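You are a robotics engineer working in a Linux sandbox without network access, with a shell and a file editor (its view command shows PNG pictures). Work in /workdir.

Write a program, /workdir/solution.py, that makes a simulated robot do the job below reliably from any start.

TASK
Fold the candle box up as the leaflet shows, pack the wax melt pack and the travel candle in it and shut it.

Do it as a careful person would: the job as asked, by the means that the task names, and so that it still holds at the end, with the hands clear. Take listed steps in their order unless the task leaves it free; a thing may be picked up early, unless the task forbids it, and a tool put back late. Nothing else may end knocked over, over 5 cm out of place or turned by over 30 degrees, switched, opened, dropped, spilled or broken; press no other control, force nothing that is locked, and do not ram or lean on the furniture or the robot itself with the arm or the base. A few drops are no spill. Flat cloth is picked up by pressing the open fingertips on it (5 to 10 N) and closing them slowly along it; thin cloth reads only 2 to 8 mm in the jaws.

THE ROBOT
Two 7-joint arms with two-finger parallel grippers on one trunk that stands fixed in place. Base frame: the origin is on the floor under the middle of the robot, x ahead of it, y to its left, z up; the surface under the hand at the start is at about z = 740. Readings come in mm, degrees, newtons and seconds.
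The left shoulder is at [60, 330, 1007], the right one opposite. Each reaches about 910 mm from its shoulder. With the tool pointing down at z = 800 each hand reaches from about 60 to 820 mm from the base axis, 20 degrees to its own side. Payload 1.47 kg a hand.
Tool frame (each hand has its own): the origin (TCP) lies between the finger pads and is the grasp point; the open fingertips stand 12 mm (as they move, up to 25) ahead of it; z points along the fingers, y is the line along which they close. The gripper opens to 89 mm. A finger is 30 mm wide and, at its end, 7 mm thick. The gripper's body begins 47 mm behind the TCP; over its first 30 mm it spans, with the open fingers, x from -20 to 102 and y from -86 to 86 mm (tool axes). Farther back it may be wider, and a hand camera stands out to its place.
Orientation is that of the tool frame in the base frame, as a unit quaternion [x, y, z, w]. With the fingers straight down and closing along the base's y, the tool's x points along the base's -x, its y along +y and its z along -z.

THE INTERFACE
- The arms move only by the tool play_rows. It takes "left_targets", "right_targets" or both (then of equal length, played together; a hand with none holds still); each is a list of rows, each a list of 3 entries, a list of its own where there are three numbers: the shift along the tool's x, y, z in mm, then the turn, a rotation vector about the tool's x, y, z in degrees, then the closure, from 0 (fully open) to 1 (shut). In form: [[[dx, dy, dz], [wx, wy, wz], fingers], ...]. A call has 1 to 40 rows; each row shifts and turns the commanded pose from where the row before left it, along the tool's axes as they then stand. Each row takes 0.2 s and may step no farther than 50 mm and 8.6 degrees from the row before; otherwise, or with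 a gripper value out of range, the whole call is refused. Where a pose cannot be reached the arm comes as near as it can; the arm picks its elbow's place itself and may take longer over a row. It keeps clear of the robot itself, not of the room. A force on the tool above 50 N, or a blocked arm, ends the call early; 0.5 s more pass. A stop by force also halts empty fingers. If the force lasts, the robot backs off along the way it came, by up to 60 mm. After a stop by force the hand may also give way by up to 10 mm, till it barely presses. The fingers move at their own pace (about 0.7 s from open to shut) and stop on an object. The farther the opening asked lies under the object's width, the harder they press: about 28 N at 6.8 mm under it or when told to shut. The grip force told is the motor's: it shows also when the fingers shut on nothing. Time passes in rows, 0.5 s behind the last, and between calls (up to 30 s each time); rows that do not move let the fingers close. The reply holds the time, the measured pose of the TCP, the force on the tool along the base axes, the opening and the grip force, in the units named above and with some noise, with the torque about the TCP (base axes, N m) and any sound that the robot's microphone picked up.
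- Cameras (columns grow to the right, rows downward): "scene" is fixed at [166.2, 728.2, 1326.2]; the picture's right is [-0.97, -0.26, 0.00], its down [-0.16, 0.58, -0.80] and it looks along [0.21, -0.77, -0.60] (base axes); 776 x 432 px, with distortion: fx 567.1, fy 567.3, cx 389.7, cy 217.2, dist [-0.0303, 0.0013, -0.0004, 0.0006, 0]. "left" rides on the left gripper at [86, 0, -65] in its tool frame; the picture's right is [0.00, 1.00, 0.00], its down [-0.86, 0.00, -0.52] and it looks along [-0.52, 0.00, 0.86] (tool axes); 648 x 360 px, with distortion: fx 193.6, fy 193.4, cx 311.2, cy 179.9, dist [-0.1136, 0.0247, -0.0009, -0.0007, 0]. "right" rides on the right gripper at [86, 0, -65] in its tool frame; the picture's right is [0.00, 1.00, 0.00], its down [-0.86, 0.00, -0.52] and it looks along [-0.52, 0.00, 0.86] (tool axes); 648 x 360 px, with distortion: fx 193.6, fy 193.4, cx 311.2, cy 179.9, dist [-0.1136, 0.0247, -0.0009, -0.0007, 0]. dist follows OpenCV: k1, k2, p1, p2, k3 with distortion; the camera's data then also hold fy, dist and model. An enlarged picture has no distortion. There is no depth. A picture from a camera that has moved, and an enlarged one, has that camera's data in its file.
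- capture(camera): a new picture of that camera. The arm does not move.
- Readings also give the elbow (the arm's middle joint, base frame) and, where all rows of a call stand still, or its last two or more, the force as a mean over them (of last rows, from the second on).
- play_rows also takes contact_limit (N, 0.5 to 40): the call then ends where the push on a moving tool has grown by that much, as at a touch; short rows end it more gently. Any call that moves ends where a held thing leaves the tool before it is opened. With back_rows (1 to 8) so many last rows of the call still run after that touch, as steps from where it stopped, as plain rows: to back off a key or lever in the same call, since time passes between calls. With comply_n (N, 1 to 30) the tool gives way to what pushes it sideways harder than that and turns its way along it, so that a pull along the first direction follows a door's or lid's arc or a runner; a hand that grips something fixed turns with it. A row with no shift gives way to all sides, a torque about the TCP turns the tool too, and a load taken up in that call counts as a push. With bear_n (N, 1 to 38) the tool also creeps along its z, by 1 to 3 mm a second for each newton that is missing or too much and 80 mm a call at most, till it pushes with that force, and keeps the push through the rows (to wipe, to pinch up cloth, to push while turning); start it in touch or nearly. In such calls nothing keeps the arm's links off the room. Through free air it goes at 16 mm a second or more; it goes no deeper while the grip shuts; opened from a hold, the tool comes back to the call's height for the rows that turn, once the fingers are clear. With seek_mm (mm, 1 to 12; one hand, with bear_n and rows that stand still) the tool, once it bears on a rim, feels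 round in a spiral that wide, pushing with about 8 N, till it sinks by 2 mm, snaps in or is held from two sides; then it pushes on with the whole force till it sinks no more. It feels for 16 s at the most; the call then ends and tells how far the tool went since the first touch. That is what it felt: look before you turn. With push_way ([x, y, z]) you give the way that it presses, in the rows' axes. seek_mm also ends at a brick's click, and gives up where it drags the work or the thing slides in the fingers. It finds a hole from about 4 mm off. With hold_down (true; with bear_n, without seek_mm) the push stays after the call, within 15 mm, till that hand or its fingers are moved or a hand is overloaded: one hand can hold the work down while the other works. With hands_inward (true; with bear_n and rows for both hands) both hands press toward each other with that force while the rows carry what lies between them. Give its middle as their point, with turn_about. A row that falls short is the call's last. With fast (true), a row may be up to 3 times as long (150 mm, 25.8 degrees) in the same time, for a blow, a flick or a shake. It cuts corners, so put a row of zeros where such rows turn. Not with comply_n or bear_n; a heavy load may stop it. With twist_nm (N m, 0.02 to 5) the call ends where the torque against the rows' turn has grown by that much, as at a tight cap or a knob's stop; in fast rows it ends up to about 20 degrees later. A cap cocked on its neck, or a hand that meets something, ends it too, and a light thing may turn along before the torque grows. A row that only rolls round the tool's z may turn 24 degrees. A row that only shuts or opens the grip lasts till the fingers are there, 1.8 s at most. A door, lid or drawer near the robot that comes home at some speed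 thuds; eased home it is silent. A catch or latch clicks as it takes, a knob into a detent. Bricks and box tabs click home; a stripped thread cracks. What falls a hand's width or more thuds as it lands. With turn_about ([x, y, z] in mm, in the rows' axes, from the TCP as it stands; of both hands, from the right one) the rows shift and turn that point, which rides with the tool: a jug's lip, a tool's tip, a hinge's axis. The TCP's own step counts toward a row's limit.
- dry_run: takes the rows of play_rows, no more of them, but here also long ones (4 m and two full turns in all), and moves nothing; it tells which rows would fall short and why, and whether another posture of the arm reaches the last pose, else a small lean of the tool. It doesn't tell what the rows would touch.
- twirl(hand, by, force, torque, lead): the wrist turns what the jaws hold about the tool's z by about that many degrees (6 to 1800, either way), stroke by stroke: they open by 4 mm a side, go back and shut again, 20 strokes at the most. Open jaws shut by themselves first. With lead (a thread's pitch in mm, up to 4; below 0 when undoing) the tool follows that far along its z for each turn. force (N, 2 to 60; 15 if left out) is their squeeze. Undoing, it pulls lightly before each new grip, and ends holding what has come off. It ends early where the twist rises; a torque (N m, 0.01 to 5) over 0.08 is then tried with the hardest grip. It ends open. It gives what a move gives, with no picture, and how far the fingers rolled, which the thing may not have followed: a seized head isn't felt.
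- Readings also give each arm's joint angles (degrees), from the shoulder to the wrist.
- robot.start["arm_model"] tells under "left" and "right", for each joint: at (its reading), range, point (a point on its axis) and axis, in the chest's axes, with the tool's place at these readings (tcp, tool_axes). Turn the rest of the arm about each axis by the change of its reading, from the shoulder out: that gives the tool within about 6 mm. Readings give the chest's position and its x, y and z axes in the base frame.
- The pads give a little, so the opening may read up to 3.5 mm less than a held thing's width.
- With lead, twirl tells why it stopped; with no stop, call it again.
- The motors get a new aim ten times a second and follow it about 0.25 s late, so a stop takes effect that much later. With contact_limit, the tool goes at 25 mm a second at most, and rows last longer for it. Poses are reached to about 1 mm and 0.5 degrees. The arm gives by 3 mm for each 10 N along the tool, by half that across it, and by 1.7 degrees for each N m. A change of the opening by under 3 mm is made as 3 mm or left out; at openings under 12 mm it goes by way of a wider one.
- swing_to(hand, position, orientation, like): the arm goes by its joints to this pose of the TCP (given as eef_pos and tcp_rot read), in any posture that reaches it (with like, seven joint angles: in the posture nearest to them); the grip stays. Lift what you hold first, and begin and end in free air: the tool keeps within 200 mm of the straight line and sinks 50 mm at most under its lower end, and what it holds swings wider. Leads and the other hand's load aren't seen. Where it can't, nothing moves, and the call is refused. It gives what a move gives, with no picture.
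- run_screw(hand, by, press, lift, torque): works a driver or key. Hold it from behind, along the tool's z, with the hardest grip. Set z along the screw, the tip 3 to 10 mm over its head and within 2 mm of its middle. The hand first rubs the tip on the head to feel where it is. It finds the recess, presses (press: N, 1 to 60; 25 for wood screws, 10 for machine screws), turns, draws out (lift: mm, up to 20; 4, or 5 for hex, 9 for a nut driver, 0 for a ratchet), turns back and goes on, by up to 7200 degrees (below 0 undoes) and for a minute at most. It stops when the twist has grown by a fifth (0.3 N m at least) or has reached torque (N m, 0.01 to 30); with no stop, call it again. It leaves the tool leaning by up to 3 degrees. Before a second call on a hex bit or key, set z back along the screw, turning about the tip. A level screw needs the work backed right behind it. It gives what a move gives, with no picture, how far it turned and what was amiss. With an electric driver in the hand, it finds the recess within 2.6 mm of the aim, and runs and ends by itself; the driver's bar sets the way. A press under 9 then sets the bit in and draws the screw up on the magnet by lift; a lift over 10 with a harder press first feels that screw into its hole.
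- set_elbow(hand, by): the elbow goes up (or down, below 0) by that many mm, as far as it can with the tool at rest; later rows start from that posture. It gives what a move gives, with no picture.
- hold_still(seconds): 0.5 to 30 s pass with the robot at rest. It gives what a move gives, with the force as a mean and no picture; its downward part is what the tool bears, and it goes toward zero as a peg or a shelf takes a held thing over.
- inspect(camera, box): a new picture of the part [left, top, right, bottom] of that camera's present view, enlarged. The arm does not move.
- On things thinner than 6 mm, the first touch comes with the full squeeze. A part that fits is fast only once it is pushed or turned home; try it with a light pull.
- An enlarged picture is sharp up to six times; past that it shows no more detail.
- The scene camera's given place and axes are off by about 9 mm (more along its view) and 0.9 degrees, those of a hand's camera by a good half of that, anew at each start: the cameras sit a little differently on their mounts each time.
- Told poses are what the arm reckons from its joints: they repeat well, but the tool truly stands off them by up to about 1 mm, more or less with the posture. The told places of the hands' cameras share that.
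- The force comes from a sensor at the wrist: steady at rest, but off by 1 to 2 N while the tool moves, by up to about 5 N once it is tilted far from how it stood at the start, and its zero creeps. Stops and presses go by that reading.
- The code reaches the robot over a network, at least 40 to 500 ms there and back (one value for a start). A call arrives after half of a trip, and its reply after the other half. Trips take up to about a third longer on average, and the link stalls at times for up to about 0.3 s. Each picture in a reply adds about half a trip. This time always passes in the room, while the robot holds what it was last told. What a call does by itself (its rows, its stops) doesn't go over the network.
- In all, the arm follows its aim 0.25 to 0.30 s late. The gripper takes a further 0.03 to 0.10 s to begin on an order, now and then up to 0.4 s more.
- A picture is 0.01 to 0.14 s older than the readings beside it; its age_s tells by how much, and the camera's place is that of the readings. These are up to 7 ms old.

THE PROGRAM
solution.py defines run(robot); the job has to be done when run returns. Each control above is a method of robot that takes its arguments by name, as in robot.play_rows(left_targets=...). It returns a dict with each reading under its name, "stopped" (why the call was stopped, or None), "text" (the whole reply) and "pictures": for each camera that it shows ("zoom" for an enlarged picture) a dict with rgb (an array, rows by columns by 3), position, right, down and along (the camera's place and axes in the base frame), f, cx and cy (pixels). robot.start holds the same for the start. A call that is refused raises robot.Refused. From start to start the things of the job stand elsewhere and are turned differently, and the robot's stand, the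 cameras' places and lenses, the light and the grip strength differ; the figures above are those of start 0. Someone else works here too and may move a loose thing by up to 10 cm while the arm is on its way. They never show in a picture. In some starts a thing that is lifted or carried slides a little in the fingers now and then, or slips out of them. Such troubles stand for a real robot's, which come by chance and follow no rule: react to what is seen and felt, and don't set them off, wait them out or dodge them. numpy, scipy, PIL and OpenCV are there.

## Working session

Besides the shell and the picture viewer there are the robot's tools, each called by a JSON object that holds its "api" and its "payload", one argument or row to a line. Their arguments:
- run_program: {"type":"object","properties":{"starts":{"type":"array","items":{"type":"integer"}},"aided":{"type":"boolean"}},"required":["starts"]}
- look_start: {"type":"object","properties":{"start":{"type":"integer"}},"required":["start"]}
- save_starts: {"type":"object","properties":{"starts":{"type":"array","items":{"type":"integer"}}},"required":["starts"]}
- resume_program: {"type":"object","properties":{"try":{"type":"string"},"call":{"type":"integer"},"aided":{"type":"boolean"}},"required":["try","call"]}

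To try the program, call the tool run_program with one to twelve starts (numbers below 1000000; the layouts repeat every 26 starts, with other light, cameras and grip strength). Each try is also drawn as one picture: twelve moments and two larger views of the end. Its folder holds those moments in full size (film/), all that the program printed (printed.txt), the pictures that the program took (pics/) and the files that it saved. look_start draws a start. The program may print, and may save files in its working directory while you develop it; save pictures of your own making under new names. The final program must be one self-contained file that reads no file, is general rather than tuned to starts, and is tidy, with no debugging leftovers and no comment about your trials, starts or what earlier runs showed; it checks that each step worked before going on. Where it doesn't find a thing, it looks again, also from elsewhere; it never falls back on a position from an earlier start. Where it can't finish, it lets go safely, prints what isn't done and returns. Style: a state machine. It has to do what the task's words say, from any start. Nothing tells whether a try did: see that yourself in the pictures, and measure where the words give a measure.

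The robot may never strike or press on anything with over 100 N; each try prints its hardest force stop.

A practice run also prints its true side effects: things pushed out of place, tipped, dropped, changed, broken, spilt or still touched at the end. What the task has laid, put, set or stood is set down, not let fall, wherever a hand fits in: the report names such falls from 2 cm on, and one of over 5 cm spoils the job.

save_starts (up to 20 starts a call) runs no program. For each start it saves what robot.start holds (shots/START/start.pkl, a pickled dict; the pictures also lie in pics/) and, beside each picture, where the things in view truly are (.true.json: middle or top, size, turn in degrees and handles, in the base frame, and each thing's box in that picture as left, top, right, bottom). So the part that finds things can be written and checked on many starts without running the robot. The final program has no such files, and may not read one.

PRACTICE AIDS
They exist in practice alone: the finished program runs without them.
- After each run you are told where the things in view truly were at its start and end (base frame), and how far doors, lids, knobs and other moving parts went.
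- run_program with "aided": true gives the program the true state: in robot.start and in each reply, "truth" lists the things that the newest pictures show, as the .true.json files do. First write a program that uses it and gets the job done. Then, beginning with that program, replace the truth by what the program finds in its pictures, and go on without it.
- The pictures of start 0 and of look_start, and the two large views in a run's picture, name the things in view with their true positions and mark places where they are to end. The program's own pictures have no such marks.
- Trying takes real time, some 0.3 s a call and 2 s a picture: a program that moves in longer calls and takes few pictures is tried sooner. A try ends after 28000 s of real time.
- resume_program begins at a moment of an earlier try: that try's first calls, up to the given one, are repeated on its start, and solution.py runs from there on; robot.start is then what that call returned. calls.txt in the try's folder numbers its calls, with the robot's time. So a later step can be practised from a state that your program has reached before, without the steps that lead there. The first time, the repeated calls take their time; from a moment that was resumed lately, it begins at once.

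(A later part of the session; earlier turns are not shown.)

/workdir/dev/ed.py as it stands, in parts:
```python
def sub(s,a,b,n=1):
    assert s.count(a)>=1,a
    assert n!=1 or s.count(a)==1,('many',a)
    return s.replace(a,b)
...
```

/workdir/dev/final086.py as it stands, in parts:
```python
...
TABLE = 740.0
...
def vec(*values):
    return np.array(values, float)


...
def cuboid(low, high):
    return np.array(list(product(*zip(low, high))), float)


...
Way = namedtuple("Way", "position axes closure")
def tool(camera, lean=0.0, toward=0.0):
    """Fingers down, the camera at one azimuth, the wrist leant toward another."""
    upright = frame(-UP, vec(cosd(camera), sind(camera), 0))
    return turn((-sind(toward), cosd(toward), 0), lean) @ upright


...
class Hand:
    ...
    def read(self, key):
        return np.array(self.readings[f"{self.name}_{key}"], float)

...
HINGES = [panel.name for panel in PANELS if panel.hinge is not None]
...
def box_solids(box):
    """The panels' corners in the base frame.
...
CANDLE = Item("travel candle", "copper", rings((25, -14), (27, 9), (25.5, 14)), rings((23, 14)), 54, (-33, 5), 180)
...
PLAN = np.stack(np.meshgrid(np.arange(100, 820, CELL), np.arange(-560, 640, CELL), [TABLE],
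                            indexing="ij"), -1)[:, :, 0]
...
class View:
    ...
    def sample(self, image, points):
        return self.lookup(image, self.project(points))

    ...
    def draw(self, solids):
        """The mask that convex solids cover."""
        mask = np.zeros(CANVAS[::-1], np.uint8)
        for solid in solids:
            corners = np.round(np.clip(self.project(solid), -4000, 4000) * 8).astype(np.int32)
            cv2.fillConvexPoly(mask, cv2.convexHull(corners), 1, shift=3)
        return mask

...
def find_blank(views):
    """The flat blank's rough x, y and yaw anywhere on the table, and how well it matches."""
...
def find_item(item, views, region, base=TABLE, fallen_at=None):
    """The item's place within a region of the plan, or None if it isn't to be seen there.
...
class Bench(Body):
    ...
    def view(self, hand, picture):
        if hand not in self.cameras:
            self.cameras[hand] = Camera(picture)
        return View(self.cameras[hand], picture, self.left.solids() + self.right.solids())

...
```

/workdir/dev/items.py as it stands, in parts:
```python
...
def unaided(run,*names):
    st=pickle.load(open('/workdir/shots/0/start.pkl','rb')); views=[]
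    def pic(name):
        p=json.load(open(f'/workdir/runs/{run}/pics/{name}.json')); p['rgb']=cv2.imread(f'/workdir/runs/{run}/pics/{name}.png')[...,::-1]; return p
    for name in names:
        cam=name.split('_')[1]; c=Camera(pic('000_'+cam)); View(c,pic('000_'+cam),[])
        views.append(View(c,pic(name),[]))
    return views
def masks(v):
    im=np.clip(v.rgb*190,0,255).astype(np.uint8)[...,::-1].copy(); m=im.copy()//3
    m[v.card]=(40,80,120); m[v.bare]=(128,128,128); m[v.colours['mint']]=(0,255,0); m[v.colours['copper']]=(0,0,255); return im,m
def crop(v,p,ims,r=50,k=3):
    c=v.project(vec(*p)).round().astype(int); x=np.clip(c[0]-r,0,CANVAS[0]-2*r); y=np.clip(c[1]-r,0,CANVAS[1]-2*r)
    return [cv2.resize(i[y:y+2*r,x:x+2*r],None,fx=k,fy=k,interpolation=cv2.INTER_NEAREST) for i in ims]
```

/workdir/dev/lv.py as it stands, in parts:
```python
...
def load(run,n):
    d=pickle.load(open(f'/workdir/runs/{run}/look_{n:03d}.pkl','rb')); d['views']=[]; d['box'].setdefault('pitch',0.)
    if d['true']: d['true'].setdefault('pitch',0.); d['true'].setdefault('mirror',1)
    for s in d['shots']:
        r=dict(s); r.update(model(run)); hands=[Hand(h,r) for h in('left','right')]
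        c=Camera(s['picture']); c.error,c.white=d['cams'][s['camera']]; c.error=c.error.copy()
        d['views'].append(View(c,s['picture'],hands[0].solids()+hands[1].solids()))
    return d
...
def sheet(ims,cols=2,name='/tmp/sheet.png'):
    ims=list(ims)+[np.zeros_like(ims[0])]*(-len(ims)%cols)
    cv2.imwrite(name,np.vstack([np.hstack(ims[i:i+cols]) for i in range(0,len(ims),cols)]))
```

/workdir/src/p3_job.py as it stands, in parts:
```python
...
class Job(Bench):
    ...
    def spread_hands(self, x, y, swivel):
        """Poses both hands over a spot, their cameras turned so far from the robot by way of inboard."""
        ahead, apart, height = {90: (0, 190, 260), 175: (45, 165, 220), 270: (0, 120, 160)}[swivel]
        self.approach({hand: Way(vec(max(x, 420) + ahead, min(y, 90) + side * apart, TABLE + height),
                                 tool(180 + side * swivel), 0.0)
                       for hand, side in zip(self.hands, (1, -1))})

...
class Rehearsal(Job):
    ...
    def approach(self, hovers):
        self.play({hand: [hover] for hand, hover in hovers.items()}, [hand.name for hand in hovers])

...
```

```bash
cd /workdir; ls runs/086_start233 runs/086_start233/pics; cat src/p2_vision.py
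```

```text
runs/086_start233:
calls.txt
film
film.png
pics
printed.txt
solution.py

runs/086_start233/pics:
000_left.json
000_left.png
000_right.json
000_right.png
000_scene.json
000_scene.png
005_left.json
005_left.png
006_right.json
006_right.png
011_left.json
011_left.png
012_right.json
012_right.png
017_left.json
017_left.png
018_right.json
018_right.png


# ---------------------------------------------------------------------------- the things' shapes

HALF = 1.3                      # half the card's thickness; hinges lie this high
FLOOR_X, FLOOR_Y = 69.0, 64.0   # hinge lines round the floor
EAR_Y = 60.7
SIDE, WALL, WALL_TOP = 39.5, 39.0, 7.0
LID_X, LID, FLAP = 64.4, 118.0, 30.0
FRONT_MIDDLE = -60.5            # middle of the doubled front wall

Panel = namedtuple("Panel", "name parent hinge outward outline")


def symmetric(*half):
    return [*half, *((-x, y) for x, y in reversed(half))]


def box_panels():
    """The flat blank's convex panels, parents first; each folds upward about its hinge."""
    panels = [
        Panel("floor", None, None, None, symmetric((69, -64), (69, 64))),
        Panel("front", "floor", (0, -64), -Y, symmetric((70.5, -103), (70.5, -64))),
        Panel("top", "front", (0, -103), -Y, symmetric((66, -110), (66, -103))),
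        Panel("inner", "top", (0, -110), -Y, symmetric((63, -148), (66, -110))),
        Panel("back", "floor", (0, 64), Y, symmetric((70.5, 64), (70.5, 103))),
        Panel("lid", "back", (0, 103), Y, symmetric((64.4, 103), (64.4, 221))),
        Panel("flap", "lid", (0, 221), Y, symmetric((58.5, 221), (58.5, 236), (47.5, 251)))]
    wing = [(0, 6), (5, 8), (12, 12), (19, 20), (26, 30), (31, 40), (31, 98), (0, 109)]
    for side, s in (("near", 1), ("far", -1)):
        def flipped(*points):
            return [(s * x, y) for x, y in points]
        panels += [
            Panel(side, "floor", (s * 69, 0), s * X,
                  flipped((69, -60.7), (108.5, -60.7), (108.5, 60.7), (69, 60.7))),
            Panel(side + " front ear", side, (0, -60.7), -Y,
                  flipped((71.5, -60.7), (71.5, -111), (96.5, -111), (106.5, -92), (106.5, -60.7))),
            Panel(side + " back ear", side, (0, 60.7), Y,
                  flipped((71.5, 60.7), (71.5, 107), (97.5, 107), (106.5, 89), (106.5, 60.7))),
            Panel(side + " wing", "lid", (s * 64.4, 0), s * X,
                  flipped(*((64.4 + depth, 103 + along) for depth, along in wing))),
            Panel(side + " tab", "inner", None, None,
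                  flipped((19.5, -148), (19.5, -151.3), (56, -151.3), (56, -148)))]
    return panels


def prism(outline, height):
    return np.array([(x, y, z) for z in (0, height) for x, y in outline], float)


PANELS = box_panels()
SLABS = [prism(panel.outline, 2 * HALF) for panel in PANELS]
HINGES = [panel.name for panel in PANELS if panel.hinge is not None]


def box_axes(box):
    """The box frame's axes; they are left-handed when the lid lies to the robot's left."""
    return turn(UP, box["yaw"]) * (box["mirror"], 1, 1)


def box_solids(box):
    """The panels' corners in the base frame.

    box holds x, y, yaw, mirror, each hinge's angle, how far the floor has risen about the near
    side's hinge, and its pitch about the blank's front end.
    """
    spin, shift = box_axes(box), vec(box["x"], box["y"], TABLE)
    for pivot, tilt in ((-150 * Y, turn(X, box["pitch"])), (vec(FLOOR_X, 0, HALF), turn(Y, box["rise"]))):
        spin, shift = spin @ tilt, shift + spin @ (pivot - tilt @ pivot)
    placed, solids = {None: (spin, shift)}, []
    for panel, slab in zip(PANELS, SLABS):
        spin, shift = placed[panel.parent]
        if panel.hinge is not None:
            angle = box[panel.name] + box["rise"] * (panel.name == "near")
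            hinge = vec(*panel.hinge, HALF)
            fold = turn((panel.outward[1], -panel.outward[0], 0), angle)
            spin, shift = spin @ fold, shift + spin @ (hinge - fold @ hinge)
        placed[panel.name] = spin, shift
        solids.append(slab @ spin.T + shift)
    return solids


def rings(*sizes):
    """Level circles, each given by its radius and height."""
    return np.array([(radius * cosd(angle), radius * sind(angle), height)
                     for radius, height in sizes for angle in range(0, 360, 20)])


# shape: round the item's middle; label: the part of the top that is not of the item's colour;
# slot: its place in the box frame; camera: where the hand's camera points there.
Item = namedtuple("Item", "name colour shape label width slot camera")
WAX = Item("wax melt pack", "mint", prism(symmetric((25, -46), (25, 46)), 24) - 12 * UP, None, 50, (24, 5), -90)
CANDLE = Item("travel candle", "copper", rings((25, -14), (27, 9), (25.5, 14)), rings((23, 14)), 54, (-33, 5), 180)
LEVEL = {"yaw": 0.0, "roll": 0.0, "pitch": 0.0}


def wall_form(front, top, inner, sides, ears):
    return {"front": front, "top": top, "inner": inner, "near": sides, "far": sides,
            "near front ear": ears, "far front ear": ears}


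def lid_form(back, lid, wings, flap):
    return {"back": back, "lid": lid, "near wing": wings, "far wing": wings, "flap": flap}


# How the front wall may be found while it is being folded, and the lid while it is being shut.
WALL_FLAT, WALL_RAISED = wall_form(2, 0, 0, 76, 83), wall_form(48, 5, 5, 76, 83)
WALL_CURLED, WALL_LOCKED = wall_form(52, 34, 69, 76, 83), wall_form(89, 84, 96, 88, 90)
SPRUNG_OPEN, WINGS_IN = lid_form(50, 35, 55, 54), lid_form(90, 70, 86, 54)
FLAP_OUTSIDE, FLAP_IN = lid_form(87, 81, 86, 52), lid_form(87, 89, 86, 89)


# ---------------------------------------------------------------------------- seeing

CANVAS = (820, 440)
CELL = 4.0
PLAN = np.stack(np.meshgrid(np.arange(100, 820, CELL), np.arange(-560, 640, CELL), [TABLE],
                            indexing="ij"), -1)[:, :, 0]


class Camera:
    """A hand camera: its lens, the table's colour in it and how it truly sits on its mount."""

    def __init__(self, picture):
        self.focal, self.centre = picture["f"], (vec(*CANVAS) - 1) / 2
        lens = np.array([[picture["f"], 0, picture["cx"]],
                         [0, picture.get("fy", picture["f"]), picture["cy"]], [0, 0, 1]])
        ideal = np.array([[self.focal, 0, self.centre[0]], [0, self.focal, self.centre[1]], [0, 0, 1]])
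        self.maps = cv2.initUndistortRectifyMap(lens, np.array(picture.get("dist", np.zeros(5))), None,
                                                ideal, CANVAS, cv2.CV_32FC1)
        self.error = np.zeros(6)
        self.white = None


class View:
    """A picture without distortion, its colours told apart relative to the table's."""

    def __init__(self, camera, picture, solids):
        self.camera = camera
        self.position = np.array(picture["position"], float)
        self.axes = np.array([picture[key] for key in ("right", "down", "along")], float)
        raw = np.asarray(picture["rgb"], np.float32)
        rgb = cv2.remap(cv2.GaussianBlur(raw, (0, 0), 0.7), *camera.maps, cv2.INTER_LINEAR)
        inside = cv2.remap(np.ones(raw.shape[:2], np.float32), *camera.maps, cv2.INTER_LINEAR) > 0.99
        in_front = [solid for solid in solids if self.local(solid)[:, 2].min() > 10]
        self.seen = inside & (self.draw(in_front) == 0)
        if camera.white is None:
            table = self.sample(rgb * self.seen[..., None], PLAN[55:115, 75:225]).reshape(-1, 3)
            pale = table.min(axis=1)
            camera.white = np.median(table[pale >= np.percentile(pale[pale > 0], 60)], axis=0) + 2
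        self.rgb = (rgb + 2) / camera.white
        red, self.light, blue = np.log(self.rgb).transpose(2, 0, 1)
        ruddy, warm = red - self.light, self.light - blue
        brown = ruddy > 0.07 - 0.028 * self.light
        self.card = self.seen & brown & (warm < 0.55) & (ruddy < 0.32) & (self.light > -1.9)
        self.bare = self.seen & ~brown & (self.light > -1.3)
        self.cloth = (warm > 0.5) | (ruddy < -0.13)
        green = cv2.GaussianBlur(warm / 2 - ruddy, (0, 0), 1.0)
        off_cloth = cv2.blur(np.float32(self.cloth), (11, 11)) < 0.25
        redder_than_card = ruddy > np.maximum(0.11, 0.05 + 0.8 * warm - 0.02 * self.light)
        self.colours = {"mint": (green > 0.035) & off_cloth & (self.light > -1.3),
                        "copper": redder_than_card & (warm > 0.04) & (self.light > -1.8)}

    def local(self, points):
        local = (points - self.position) @ self.axes.T
        error = self.camera.error
        return local @ cv2.Rodrigues(np.radians(error[3:]))[0].T + error[:3]

    def project(self, points):
        local = self.local(points)
        return local[..., :2] / np.maximum(local[..., 2:], 10) * self.camera.focal + self.camera.centre

    def sample(self, image, points):
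        return self.lookup(image, self.project(points))

    @staticmethod
    def lookup(image, pixels):
        return cv2.remap(image.astype(np.float32, copy=False), pixels.astype(np.float32), None,
                         cv2.INTER_LINEAR)

    def draw(self, solids):
        """The mask that convex solids cover."""
        mask = np.zeros(CANVAS[::-1], np.uint8)
        for solid in solids:
            corners = np.round(np.clip(self.project(solid), -4000, 4000) * 8).astype(np.int32)
            cv2.fillConvexPoly(mask, cv2.convexHull(corners), 1, shift=3)
        return mask

    def outline(self, solids):
        """Points on the solids' common silhouette: two corners, the share between, the normal.

        The normal is the unit of later measures: a pixel long, or a millimetre where that is more.
        """
        rows, first = [], 0
        for solid in solids:
            pixels, depths = self.project(solid), self.local(solid)[:, 2]
            if depths.min() > 15:
                hull = cv2.convexHull(pixels.astype(np.float32), returnPoints=False).ravel()
                for a, b in zip(hull, np.roll(hull, -1)):
                    edge = pixels[b] - pixels[a]
                    length = np.linalg.norm(edge)
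                    count = int(min(length, np.linalg.norm(solid[b] - solid[a])) / 3)
                    for share in (np.arange(count) + 0.5) / max(count, 1):
                        size = max(1, self.camera.focal * ((1 - share) / depths[a] + share / depths[b]))
                        rows.append((first + a, first + b, share, *(size / length * vec(edge[1], -edge[0]))))
            first += len(solid)
        rows = np.array(rows).reshape(-1, 5)
        if len(rows):
            beyond = self.trace(np.vstack(solids), rows) + 2 * rows[:, 3:]
            rows = rows[self.lookup(self.draw(solids), beyond[None])[0] < 0.2]
        return rows

    def trace(self, corners, rows):
        pixels = self.project(corners)
        a, b = pixels[rows[:, 0].astype(int)], pixels[rows[:, 1].astype(int)]
        return a + rows[:, 2:3] * (b - a)

    def edges(self, pixels, normals, span):
        """How far along each normal the card ends (nan if it doesn't), and where that can be told."""
        reach = np.arange(-span, span + 0.1, 0.5)
        lines = pixels[:, None] + reach[:, None] * normals[:, None]
        card, bare = self.lookup(self.card, lines), self.lookup(self.bare, lines)
        drop = cv2.blur(card[:, :-1] * bare[:, 1:], (3, 1))
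        middle = reach[np.argmax(drop * (1 - 0.01 * np.abs(reach[1:])), axis=1)] + 0.25
        close = pixels[:, None] + (middle[:, None] + np.arange(-3, 3.1, 0.5))[..., None] * normals[:, None]
        tint = self.lookup(self.rgb[..., 0] - self.rgb[..., 1], close)
        inner, outer = tint[:, :2].mean(axis=1), tint[:, -2:].mean(axis=1)
        share = np.clip((tint - outer[:, None]) / np.maximum(inner - outer, 1e-3)[:, None], 0, 1)
        offset = middle - 3.25 + 0.5 * share.sum(axis=1)
        clean = ((drop.max(axis=1) > 0.1) & (inner - outer > 0.012)
                 & (self.lookup(self.bare, close[:, -3:]).min(axis=1) > 0.5))
        telling = (card + bare)[:, np.abs(reach) <= 3].min(axis=1) > 0.5
        return np.where(clean, offset, np.nan), telling


def climb(score, guess, steps, rounds):
    """Pattern search over the entries named in steps, halving them after each round."""
    best, top = dict(guess), score(guess)
    for scale in 0.5 ** np.arange(rounds):
        for _ in range(6):
            before = top
            for key, sign in product(steps, (1, -1)):
                trial = {**best, key: best[key] + sign * scale * steps[key]}
                value = score(trial)
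                if value > top:
                    best, top = trial, value
            if top == before:
                break
    return best, top


def find_blank(views):
    """The flat blank's rough x, y and yaw anywhere on the table, and how well it matches."""
    evidence = sum(view.sample(view.card.astype(int) - view.bare, PLAN) for view in views) / len(views)
    evidence = np.pad(evidence, 70).astype(np.float32)
    best = (-np.inf, 0, 0, 0)
    for yaw in range(0, 360, 4):
        shape = np.zeros((141, 141), np.uint8)
        for slab in SLABS:
            corners = (slab @ turn(UP, yaw).T)[:, 1::-1] / CELL + 70
            cv2.fillConvexPoly(shape, cv2.convexHull(np.round(corners * 8).astype(np.int32)), 1, shift=3)
        template = 2.0 * shape - cv2.dilate(shape, np.ones((9, 9), np.uint8))
        match = cv2.matchTemplate(evidence, template.astype(np.float32), cv2.TM_CCORR)
        cell = np.unravel_index(match.argmax(), match.shape)
        best = max(best, (match[cell] / np.abs(template).sum(), *PLAN[cell][:2], yaw))
    return best


def match_box(views, box, steps):
    """Coarse fit: lays the box over as much card and as little bare table as it can."""
    evidence = [view.card.astype(np.float32) - view.bare for view in views]

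    def score(trial):
        solids = box_solids(trial)
        return sum(cv2.mean(image * view.draw(solids))[0] for view, image in zip(views, evidence))
    return climb(score, box, steps, 4)[0]


Fit = namedtuple("Fit", "box agreement doubt")


def fit_box(views, box, spread, cameras=(), spans=(9, 6, 4, 3, 3)):
    """Fine fit of the box's silhouette to the card's edges.

    spread gives the entries that may change, each with its prior deviation. The mounts of the
    cameras named are fitted along with them. The result tells the share of each view's
    silhouette that lies on an edge, and each entry's remaining deviation.
    """
    keys, prior, box = list(spread), box, dict(box)
    deviation = np.r_[[spread[key] for key in keys], np.tile([5, 5, 5, 0.6, 0.6, 0.6], len(cameras))]
    for span in spans:
        solids = box_solids(box)
        corners = np.vstack(solids)
        nudged = [np.vstack(box_solids({**box, key: box[key] + 0.1})) for key in keys]
        normal_matrix = np.diag(deviation ** -2.0)
        pull = np.concatenate([[prior[key] - box[key] for key in keys],
                               *(-camera.error for camera in cameras)]) / deviation ** 2
        agreement = []
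        for view in views:
            rows = view.outline(solids)
            if len(rows) < 10:
                continue
            pixels, normals = view.trace(corners, rows), rows[:, 3:]
            moved = [view.trace(other, rows) for other in nudged]
            for camera, i in product(cameras, range(6)):
                camera.error[i] += 0.1
                moved.append(view.trace(corners, rows))
                camera.error[i] -= 0.1
            slopes = (((np.array(moved) - pixels) * normals).sum(axis=2) / (normals ** 2).sum(axis=1)).T / 0.1
            offsets, telling = view.edges(pixels, normals, span)
            found = np.isfinite(offsets)
            offsets = np.where(found, offsets, 0)
            weights = found / (1 + (offsets / (span / 3.5)) ** 2) ** 2 / 1.5 ** 2
            normal_matrix += slopes.T @ (slopes * weights[:, None])
            pull += slopes.T @ (weights * offsets)
            agreement.append(((found & telling & (np.abs(offsets) < 1.8)).sum(), telling.sum()))
        covariance = np.linalg.inv(normal_matrix)
        change = covariance @ pull
        for key, value in zip(keys, change):
            box[key] += value
        for camera, value in zip(cameras, change[len(keys):].reshape(-1, 6)):
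            camera.error += value
    return Fit(box, np.array(agreement).reshape(-1, 2), dict(zip(keys, np.sqrt(np.diag(covariance)))))


def attitude(place):
    """An item's axes: across its width, along its length and out of its top."""
    return turn(UP, place["yaw"]) @ turn(Y, place["roll"]) @ turn(X, place["pitch"])


def placed(item, place, points=None):
    """The corners, or other points, of an item that rests with its lowest corner at the place's z."""
    axes = attitude(place)
    middle = (place["x"], place["y"], place["z"] - (item.shape @ axes[2]).min())
    return (item.shape if points is None else points) @ axes.T + middle


def screens_between(solids, eye, point):
    """The panels that have an eye on one side and a point on the other."""
    def side(solid, place):
        return (place - solid[0]) @ (solid[len(solid) // 2] - solid[0]) > 0
    return [solid for solid in solids if side(solid, eye) != side(solid, point)]


def find_item(item, views, region, base=TABLE, fallen_at=None):
    """The item's place within a region of the plan, or None if it isn't to be seen there.

    If it may have fallen at a box, it may lie partly behind that box's panels; two views also tell if it is tipped.
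    """
    masks = [view.colours[item.colour] & view.seen for view in views]
    halfway = PLAN + UP * (base - TABLE + (25 if fallen_at else 14))
    plan = sum(view.sample(mask, halfway) for view, mask in zip(views, masks))
    density = (cv2.GaussianBlur(plan, (0, 0), 5) - cv2.GaussianBlur(plan, (0, 0), 12)) * region
    panels = box_solids(fallen_at) if fallen_at else []

    def overlap(telling, place):
        both = either = 0
        solid = placed(item, place)
        for view, coloured, known in zip(views, masks, telling):
            inner = view.draw([solid]) > 0
            outer = view.draw([1.8 * solid - 0.8 * solid.mean(axis=0)]) > 0
            if item.label is not None:
                label = placed(item, place, item.label)
                if (view.position - label[0]) @ attitude(place)[:, 2] > 0:
                    inner &= view.draw([label]) == 0
            both += np.count_nonzero(inner & coloured)
            either += np.count_nonzero((inner & known) | (outer & coloured))
        return both / (either + 30)

    best, top = None, 0.45
    for _ in range(6):
        cell = np.unravel_index(density.argmax(), density.shape)
        if density[cell] < 0.02:
            break
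        cv2.circle(density, (int(cell[1]), int(cell[0])), 15, 0, cv2.FILLED)
        telling = [mask | ((view.card | (view.seen & (view.light > -1.1)))
                           & (view.draw(screens_between(panels, view.position, halfway[cell])) == 0))
                   for view, mask in zip(views, masks)]
        guess = {**LEVEL, "x": PLAN[cell][0], "y": PLAN[cell][1], "z": base}
        place, value = fit_item(item, partial(overlap, telling), guess, fallen_at and len(views) > 1)
        if value > top and max(view.sample(view.seen, placed(item, place)[None]).mean() for view in views) > 0.8:
            best, top = place, value
    return best


def fit_item(item, score, guess, may_be_tipped):
    """An item's best place near a guess, and its score; a tipped one has to be clearly better."""
    if item is CANDLE:
        steps, tips = {"x": 6, "y": 6}, {"yaw": 16, "pitch": 16}
        level = [{"x": guess["x"] + x, "y": guess["y"] + y, "pitch": pitch}
                 for x, y in product(range(-27, 28, 9), repeat=2) for pitch in (0, 180)]
        tipped = [{"yaw": yaw, "pitch": pitch} for yaw, pitch in product(range(0, 360, 45), (45, 90, 150))]
    else:
        steps, tips = {"x": 12, "y": 12, "yaw": 12}, {"roll": 16, "pitch": 16}
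        level = [{"yaw": yaw} for yaw in range(0, 180, 20)]
        tipped = [{"roll": roll, "pitch": pitch} for roll, pitch in product((-40, 0, 40, 90), (-20, 0, 20))]
    place, value = climb(score, max(({**guess, **seed} for seed in level), key=score), steps, 5)
    if not may_be_tipped:
        return place, value
    rough = sorted((climb(score, {**place, **seed}, steps, 1) for seed in tipped), key=lambda fit: -fit[1])
    fine, top = max((climb(score, seed, {**steps, **tips}, 5) for seed, _ in rough[:4]), key=lambda fit: fit[1])
    return (fine, top) if top > value + 0.05 and abs(attitude(fine)[2, 2]) < cosd(15) else (place, value)


def cloth_plan(views):
    """The cells of the plan that most views show under cloth."""
    votes = sum(view.sample(view.cloth & view.seen, PLAN) for view in views)
    voters = sum(view.sample(view.seen & (view.light > -1.3), PLAN) for view in views)
    return votes > 0.6 * voters + 0.1


def work_area(views, box):
    """The x of the table's front edge, and the y of the cloths on both sides of the blank."""
    middle = np.abs(PLAN[0, :, 1] - box["y"]) < 250
    steps = 0
    for view in views:
        light = view.sample(view.light, PLAN)
        seen = cv2.erode(view.sample(view.seen & ~view.card, PLAN), np.ones((5, 5))) > 0.99
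        steps = steps + (np.clip(light[2:] - light[:-2], -0.3, 0.3) * (seen[2:] & seen[:-2]))[:, middle]
    ahead = PLAN[1:-1, 0, 0]
    edge = ahead[np.argmax(steps.sum(axis=1) * (ahead < box["x"]))]
    band = (PLAN[:, 0, 0] > edge + 20) & (PLAN[:, 0, 0] < edge + 220)
    taken = PLAN[0, cloth_plan(views)[band].sum(axis=0) >= 4, 1]
    right = max(taken[taken < box["y"] - 100], default=box["y"] - 320)
    left = min(taken[taken > box["y"] + 100], default=box["y"] + 320)
    return edge, right, left


def find_snag(views, box):
    """Where to pinch a cloth that lies on the blank's end; None if the blank is free."""
    card = np.zeros(PLAN.shape[:2], np.uint8)
    for solid in box_solids(box):
        cells = np.round((solid - PLAN[0, 0])[:, 1::-1] / CELL).astype(np.int32)
        cv2.fillConvexPoly(card, cv2.convexHull(cells), 1)
    cloth = np.uint8(cloth_plan(views))
    solid = CELL * cv2.distanceTransform(cloth, cv2.DIST_L2, 5) >= 12
    distance = CELL * (cv2.distanceTransform(1 - card, cv2.DIST_L2, 5) - cv2.distanceTransform(card, cv2.DIST_L2, 5))
    if not solid.any() or distance[solid].min() > 18:
        return None
    return PLAN[solid & (distance < distance[solid].min() + 5)].mean(axis=0)
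```

```bash
cd /workdir; cat dev/items.py; cat dev/lv.py; ls dev | tr '\n' ' '; ls shots | tr '\n' ' '
```

```text
"item views of dev runs + unaided pictures"
import sys; sys.path.insert(0,'/workdir/dev')
from lv import *
import json
def unaided(run,*names):
    st=pickle.load(open('/workdir/shots/0/start.pkl','rb')); views=[]
    def pic(name):
        p=json.load(open(f'/workdir/runs/{run}/pics/{name}.json')); p['rgb']=cv2.imread(f'/workdir/runs/{run}/pics/{name}.png')[...,::-1]; return p
    for name in names:
        cam=name.split('_')[1]; c=Camera(pic('000_'+cam)); View(c,pic('000_'+cam),[])
        views.append(View(c,pic(name),[]))
    return views
def masks(v):
    im=np.clip(v.rgb*190,0,255).astype(np.uint8)[...,::-1].copy(); m=im.copy()//3
    m[v.card]=(40,80,120); m[v.bare]=(128,128,128); m[v.colours['mint']]=(0,255,0); m[v.colours['copper']]=(0,0,255); return im,m
def crop(v,p,ims,r=50,k=3):
    c=v.project(vec(*p)).round().astype(int); x=np.clip(c[0]-r,0,CANVAS[0]-2*r); y=np.clip(c[1]-r,0,CANVAS[1]-2*r)
    return [cv2.resize(i[y:y+2*r,x:x+2*r],None,fx=k,fy=k,interpolation=cv2.INTER_NEAREST) for i in ims]
"load look pickles: from lv import *; L=load(run,n)"
import pickle,glob,os,sys,time
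exec(open('/workdir/src/p1_base.py').read()+open('/workdir/src/p2_vision.py').read()+open('/workdir/src/p3_job.py').read())
np.set_printoptions(precision=1,suppress=True,linewidth=200)
_m={}
def model(run):
    if run not in _m: _m[run]=pickle.load(open(sorted(glob.glob(f'/workdir/runs/{run}/state_*.pkl'))[0],'rb'))['model']
    return _m[run]
def load(run,n):
    d=pickle.load(open(f'/workdir/runs/{run}/look_{n:03d}.pkl','rb')); d['views']=[]; d['box'].setdefault('pitch',0.)
    if d['true']: d['true'].setdefault('pitch',0.); d['true'].setdefault('mirror',1)
    for s in d['shots']:
        r=dict(s); r.update(model(run)); hands=[Hand(h,r) for h in('left','right')]
        c=Camera(s['picture']); c.error,c.white=d['cams'][s['camera']]; c.error=c.error.copy()
        d['views'].append(View(c,s['picture'],hands[0].solids()+hands[1].solids()))
    return d
def show(view,solids=None,extra=None,crop=True,scale=1.6):
    im=np.clip(view.rgb*190,0,255).astype(np.uint8)[...,::-1].copy(); im[~view.seen]=(im[~view.seen]*.5).astype(np.uint8)+np.uint8([40,0,0])
    im=cv2.resize(im,None,fx=scale,fy=scale,interpolation=cv2.INTER_CUBIC)
    if solids is not None:
        rows=view.outline(solids)
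        if len(rows):
            px=view.trace(np.vstack(solids),rows); off,tell=view.edges(px,rows[:,3:],3)
            for p,o,t in zip(px,off,tell): cv2.circle(im,tuple(((p+.5)*scale-.5).round().astype(int)),1,(0,200,0) if t and abs(o)<1.8 else (0,0,255) if t else (255,128,0),-1)
    for s in extra or []: cv2.polylines(im,[cv2.convexHull(((view.project(s)+.5)*scale).astype(np.int32))],True,(255,0,255),1)
    if crop and solids is not None:
        c=np.clip(view.project(np.vstack(solids)),0,CANVAS); c=(c.min(0)+c.max(0))/2*scale; w,h=640,440
        x=int(np.clip(c[0]-w/2,0,im.shape[1]-w)); y=int(np.clip(c[1]-h/2,0,im.shape[0]-h)); im=im[y:y+h,x:x+w]
    return im
def sheet(ims,cols=2,name='/tmp/sheet.png'):
    ims=list(ims)+[np.zeros_like(ims[0])]*(-len(ims)%cols)
    cv2.imwrite(name,np.vstack([np.hstack(ims[i:i+cols]) for i in range(0,len(ims),cols)]))
__pycache__ allfake.sh armfit.py brief.sh cam.py cl.sh clear.py configs.pkl core.py dbg.py ed.py ev.py exp_at.py exp_draw.py exp_fan.py exp_lift.py exp_peel.py exp_peel2.py exp_side.py final077.py final083.py final086.py gap.py good075 good083 good086 items.py itemstats.py last.sh lib.py lid.py lidev.py lv.py p1_before_075.py p1_before_075b.py p3_before_072.py p3_before_075.py part.sh plan.py probe_fit.py probe_fit2.py probes.pkl rep.py replay.py sheet.py shut.py some.sh startkeys.json top.py trace.py trueposes.pkl v.py v084 0 1 10 103 106 108 11 12 129 13 132 134 14 15 155 16 17 18 19 2 20 21 22 23 24 25 3 4 5 54 56 6 7 77 8 80 82 9 
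```

```bash
cd /workdir; cat > /tmp/s233.py <<'E'
import sys; sys.path.insert(0,'/workdir/dev')
from items import *
run='086_start233'
for names in (('000_left','000_right'),('005_left','006_right'),('011_left','012_right'),('017_left','018_right')):
    vs=unaided(run,*names); print(names,[v.position for v in vs],find_blank(vs))
vs=unaided(run,'000_left','000_right','005_left','006_right')
ims=[]
for v in vs: ims+=masks(v)
sheet([cv2.resize(i,None,fx=.8,fy=.8) for i in ims],2)
E
python /tmp/s233.py
```

```text
('000_left', '000_right') [array([ 330.5,  200.5, 1145.5]), array([ 532.8, -208. , 1043.1])] (np.float64(0.5365081576845657), np.float64(668.0), np.float64(-448.0), 268)
('005_left', '006_right') [array([ 330.5,  200.9, 1145.4]), array([ 753.6, -443.8, 1031.8])] (np.float64(0.4763810944876082), np.float64(672.0), np.float64(-432.0), 252)
('011_left', '012_right') [array([ 330.3,  200.8, 1145.5]), array([ 757. , -445.3, 1032.2])] (np.float64(0.47629331143046816), np.float64(672.0), np.float64(-432.0), 252)
('017_left', '018_right') [array([ 330.2,  201. , 1145.5]), array([ 764.3, -447.8, 1033.6])] (np.float64(0.47424529621115263), np.float64(672.0), np.float64(-432.0), 252)
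```

View /tmp/sheet.png

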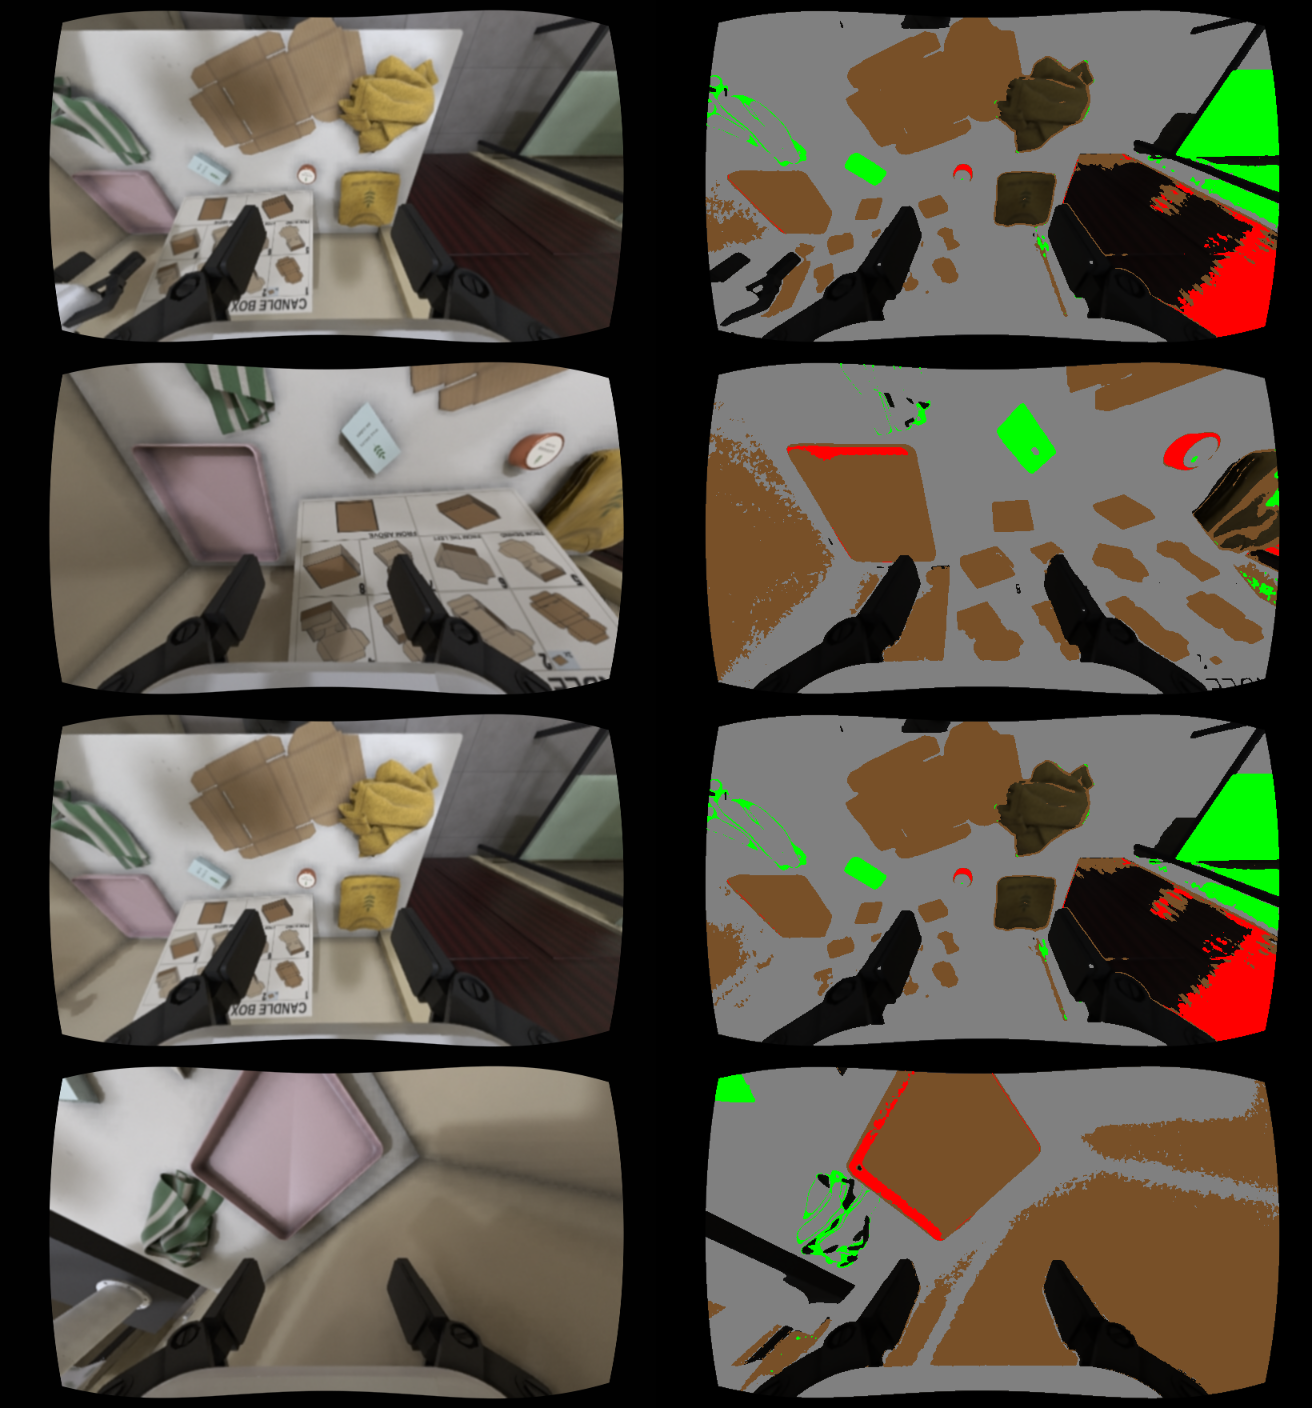

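```bash
cd /workdir; cat > /tmp/s2.py <<'E'
import sys; sys.path.insert(0,'/workdir/dev')
from items import *
tp=pickle.load(open('/workdir/dev/trueposes.pkl','rb'))
print({k:(v[0][:2].round().tolist() if hasattr(v[0],'round') else v[0],round(v[1])) for k,v in (tp.items() if isinstance(tp,dict) else enumerate(tp))})
runs=sorted(glob.glob('/workdir/runs/*_start*')); seen={}
for r in runs:
    n=int(r.split('start')[1].split('_')[0]) if r.split('start')[1].split('_')[0].isdigit() else None
    if n is not None and os.path.exists(r+'/pics/000_left.png'): seen[n]=os.path.basename(r)
print(len(seen)); pickle.dump(seen,open('/tmp/seen.pkl','wb'))
np.set_printoptions(precision=2)
for n in (233,236,238,239,240,241,242,243,244,245,246,249):
    vs=unaided(seen[n],'000_left','000_right'); c,yaw=tp[n%26]
    out=[]
    for v in vs:
        L=np.log(v.rgb); ruddy=L[...,0]-L[...,1]; warm=L[...,1]-L[...,2]
        m=(v.draw(box_solids({**dict.fromkeys([*HINGES,'rise','pitch'],0.),'x':c[0],'y':c[1],'yaw':yaw,'mirror':1}))>0)&v.card
        if m.sum()>100: out.append((np.percentile(ruddy[m],[2,50,98]),np.percentile(warm[m],[2,50,98])))
    print(n,*out[0])
vs=unaided(seen[233],'000_left','000_right')
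for v in vs:
    L=np.log(v.rgb); ruddy=L[...,0]-L[...,1]; warm=L[...,1]-L[...,2]
    m=(v.draw([cuboid((620,-480,750),(740,-360,752))])>0)&v.card; print('tray',np.percentile(ruddy[m],[2,50,98]),np.percentile(warm[m],[2,50,98]))
E
python /tmp/s2.py
```

```text
{0: ([325.0, 135.0], -172), 1: ([428.0, 170.0], 177), 2: ([404.0, 38.0], 15), 3: ([426.0, 49.0], 174), 4: ([485.0, 121.0], -2), 5: ([420.0, 140.0], -152), 6: ([455.0, -68.0], 144), 7: ([319.0, 143.0], -166), 8: ([436.0, -4.0], 170), 9: ([362.0, -7.0], 165), 10: ([365.0, 159.0], -149), 11: ([427.0, 68.0], -176), 12: ([351.0, 173.0], -172), 13: ([384.0, 93.0], 174), 14: ([449.0, 88.0], -168), 15: ([452.0, 96.0], 164), 16: ([500.0, 71.0], 168), 17: ([496.0, 76.0], 166), 18: ([400.0, 144.0], 157), 19: ([326.0, 112.0], -146), 20: ([422.0, 12.0], 5), 21: ([457.0, 13.0], 164), 22: ([498.0, 96.0], 147), 23: ([359.0, 74.0], 172), 24: ([554.0, 69.0], 148), 25: ([381.0, 40.0], 19)}
131
233 [0.11 0.17 0.2 ] [0.16 0.24 0.34]
236 [0.12 0.17 0.21] [0.17 0.25 0.35]
238 [0.1  0.15 0.17] [0.15 0.24 0.27]
239 [0.11 0.16 0.18] [0.15 0.23 0.27]
240 [0.12 0.16 0.2 ] [0.17 0.25 0.32]
241 [0.1  0.16 0.2 ] [0.14 0.24 0.3 ]
242 [0.1  0.16 0.2 ] [0.15 0.24 0.35]
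243 [0.11 0.18 0.21] [0.14 0.26 0.34]
244 [0.11 0.16 0.2 ] [0.15 0.24 0.32]
245 [0.1  0.17 0.21] [0.13 0.25 0.33]
246 [0.12 0.19 0.22] [0.15 0.25 0.34]
249 [0.11 0.17 0.21] [0.16 0.25 0.36]
tray [0.13 0.13 0.17] [-0.05 -0.05 -0.  ]
tray [0.14 0.15 0.18] [-0.04 -0.03  0.01]
```

```bash
cd /workdir; cat dev/ed.py; cat > /tmp/e1.py <<'E'
exec(open('/workdir/dev/ed.py').read())
E
python - <<'E'
import re
p='/workdir/src/p2_vision.py'; s=open(p).read()
a='''    """The flat blank's rough x, y and yaw anywhere on the table, and how well it matches."""
    evidence = sum(view.sample(view.card.astype(int) - view.bare, PLAN) for view in views) / len(views)
    evidence = np.pad(evidence, 70).astype(np.float32)
'''
b='''    """How well the flat blank matches, and its rough x, y and yaw, anywhere within both hands' reach."""
    votes = sum(view.sample((view.card & ~view.pink).astype(int) - view.bare, PLAN) for view in views)
    voters = sum(view.sample(view.seen, PLAN) for view in views)
    evidence = np.pad(votes / np.maximum(voters, 1), 70).astype(np.float32)
    in_reach = (PLAN[..., 0] < 650) & (np.abs(PLAN[..., 1]) < 300)
'''
assert a in s; s=s.replace(a,b)
a="cv2.TM_CCORR)\n"; assert s.count(a)==1; s=s.replace(a,"cv2.TM_CCORR) * in_reach\n")
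a="        self.cloth = (warm > 0.5) | (ruddy < -0.13)\n"; assert a in s; s=s.replace(a,a+"        self.pink = brown & (warm < 0.05)\n")
open(p,'w').write(s)
E
cat > /tmp/s3.py <<'E'
import sys; sys.path.insert(0,'/workdir/dev')
from items import *
tp=pickle.load(open('/workdir/dev/trueposes.pkl','rb')); seen=pickle.load(open('/tmp/seen.pkl','rb'))
old={}; exec(open('/workdir/dev/final086.py').read(),old)
R=[]
for n,r in sorted(seen.items()):
    vs=unaided(r,'000_left','000_right'); c,yaw=tp[n%26]
    a=old['find_blank'](vs); b=find_blank(vs)
    ea,eb=[np.hypot(k[1]-c[0],k[2]-c[1]) for k in (a,b)]
    R.append((a[0],ea,b[0],eb))
    if ea>25 or eb>25 or b[0]<.45: print(n,n%26,'old %.2f %.0f new %.2f %.0f'%(a[0],ea,b[0],eb))
print(np.percentile(R,[0,5,50,95,100],axis=0).round(2).tolist())
E
python /tmp/s3.py
```

```text
def sub(s,a,b,n=1):
    assert s.count(a)>=1,a
    assert n!=1 or s.count(a)==1,('many',a)
    return s.replace(a,b)
def cut(s,a,b,new):
    i=s.index(a); j=s.index(b,i); return s[:i]+new+s[j:]
233 25 old 0.54 566 new 0.86 7
[[0.42, 0.36, 0.51, 0.36], [0.58, 1.21, 0.73, 1.4], [0.85, 5.15, 0.87, 5.2], [0.91, 9.93, 0.91, 10.43], [0.92, 566.41, 0.92, 14.81]]
```

```bash
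cd /workdir; python - <<'E'
exec(open('/workdir/dev/ed.py').read())
p='/workdir/src/p3_job.py'; s=open(p).read()
s=sub(s,'''        self.approach({hand: Way(vec(max(x, 420) + ahead, min(y, 90) + side * apart, TABLE + height),
                                 tool(180 + side * swivel), 0.0)
''','''        x, y = np.clip((x, y), (420, -70), (560, 90))
        self.approach({hand: Way(vec(x + ahead, y + side * apart, TABLE + height), tool(180 + side * swivel), 0.0)
''')
open(p,'w').write(s)
E
for n in 241 243; do cat runs/086_start$n/printed.txt; ls runs/086_start$n/pics/*.png | wc -l; done; python - <<'E'
import json,glob,numpy as np
for run in ('086_start241','086_start243'):
    fs=sorted(glob.glob(f'/workdir/runs/{run}/pics/*.json'))
    print(run,' | '.join('%s %s'%(f.split('/')[-1][:-5],np.round(json.load(open(f))['position']).astype(int).tolist()) for f in fs[-62:-20]))
E
```

```text
pack_candle: the travel candle is not to be seen in the box.
The box is folded, packed and shut.
103
pack_candle: the travel candle is not to be seen in the box.
The box is folded, packed and shut.
103
086_start241 174_left [436, 331, 903] | 175_right [302, -10, 807] | 200_left [490, 166, 832] | 201_right [329, 56, 925] | 220_left [431, 225, 946] | 221_right [381, -94, 986] | 226_left [433, 186, 955] | 227_right [388, -223, 1064] | 260_left [449, 331, 979] | 261_right [468, -17, 1061] | 264_left [437, 173, 955] | 265_right [466, -151, 1035] | 273_left [431, 330, 996] | 274_right [544, 49, 1012] | 275_right [544, 49, 1012] | 277_right [543, 50, 915] | 279_right [544, 50, 870] | 284_left [431, 330, 996] | 285_right [543, 49, 881] | 292_right [314, 193, 946] | 296_left [605, 216, 1012] | 297_right [422, -151, 1034] | 298_left [605, 216, 1012] | 300_left [605, 216, 918] | 302_left [604, 215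, 873] | 308_left [604, 216, 883] | 309_right [422, -151, 1034] | 315_left [398, 105, 947] | 322_left [604, 216, 1010] | 323_right [421, -150, 1035] | 324_left [604, 216, 1010] | 325_right [421, -150, 1035] | 328_left [434, 331, 996] | 329_right [461, 108, 1011] | 331_left [434, 331, 996] | 332_right [461, 108, 1011] | 335_left [434, 331, 996] | 336_right [460, 104, 1010] | 337_right [460, 104, 1010] | 339_right [459, 107, 916] | 341_right [459, 107, 871] | 346_left [434, 331, 996]
086_start243 177_left [462, 226, 902] | 178_right [324, -117, 807] | 199_left [517, 55, 832] | 200_right [352, -50, 927] | 217_left [461, 117, 945] | 218_right [405, -203, 986] | 223_left [460, 74, 954] | 224_right [402, -335, 1066] | 255_left [479, 227, 978] | 256_right [497, -120, 1063] | 259_left [466, 68, 953] | 260_right [497, -254, 1036] | 268_left [499, 248, 996] | 269_right [598, -112, 1011] | 270_right [599, -112, 1011] | 272_right [599, -110, 915] | 274_right [600, -110, 870] | 279_left [499, 248, 996] | 280_right [600, -109, 881] | 287_right [380, 107, 948] | 291_left [669, 112, 1011] | 292_right [495, -235, 1037] | 293_left [669, 112, 1011] | 295_left [668, 113, 917] | 297_left [668, 114, 872] | 302_left [667, 112, 882] | 303_right [495, -235, 1037] | 310_left [469, 22, 945] | 317_left [667, 110, 1011] | 318_right [495, -232, 1037] | 319_left [667, 110, 1011] | 320_right [495, -232, 1037] | 323_left [532, 30, 1012] | 324_right [496, -233, 1037] | 325_left [532, 29, 1011] | 326_right [496, -233, 1037] | 329_left [533, 27, 1011] | 330_right [496, -236, 1037] | 331_left [533, 27, 1011] | 333_left [531, 26, 917] | 335_left [531, 26, 872] | 341_left [529, 26, 883]
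```

```bash
cd /workdir; cat > /tmp/s4.py <<'E'
import sys; sys.path.insert(0,'/workdir/dev')
from items import *
ims=[]
for run,name,p in (('086_start241','315_left',(440,105,760)),('086_start243','310_left',(500,22,760))):
    v,=unaided(run,name); im,m=masks(v)
    ims+=crop(v,p,[im,m],110,3)
    print(find_item(CANDLE,[v],PLAN[...,0]>200,TABLE+2.6))
sheet(ims,2)
E
python /tmp/s4.py
```

```text
None
{'yaw': 0.0, 'roll': 0.0, 'pitch': 0, 'x': np.float64(449.75), 'y': np.float64(30.5), 'z': 742.6}
```

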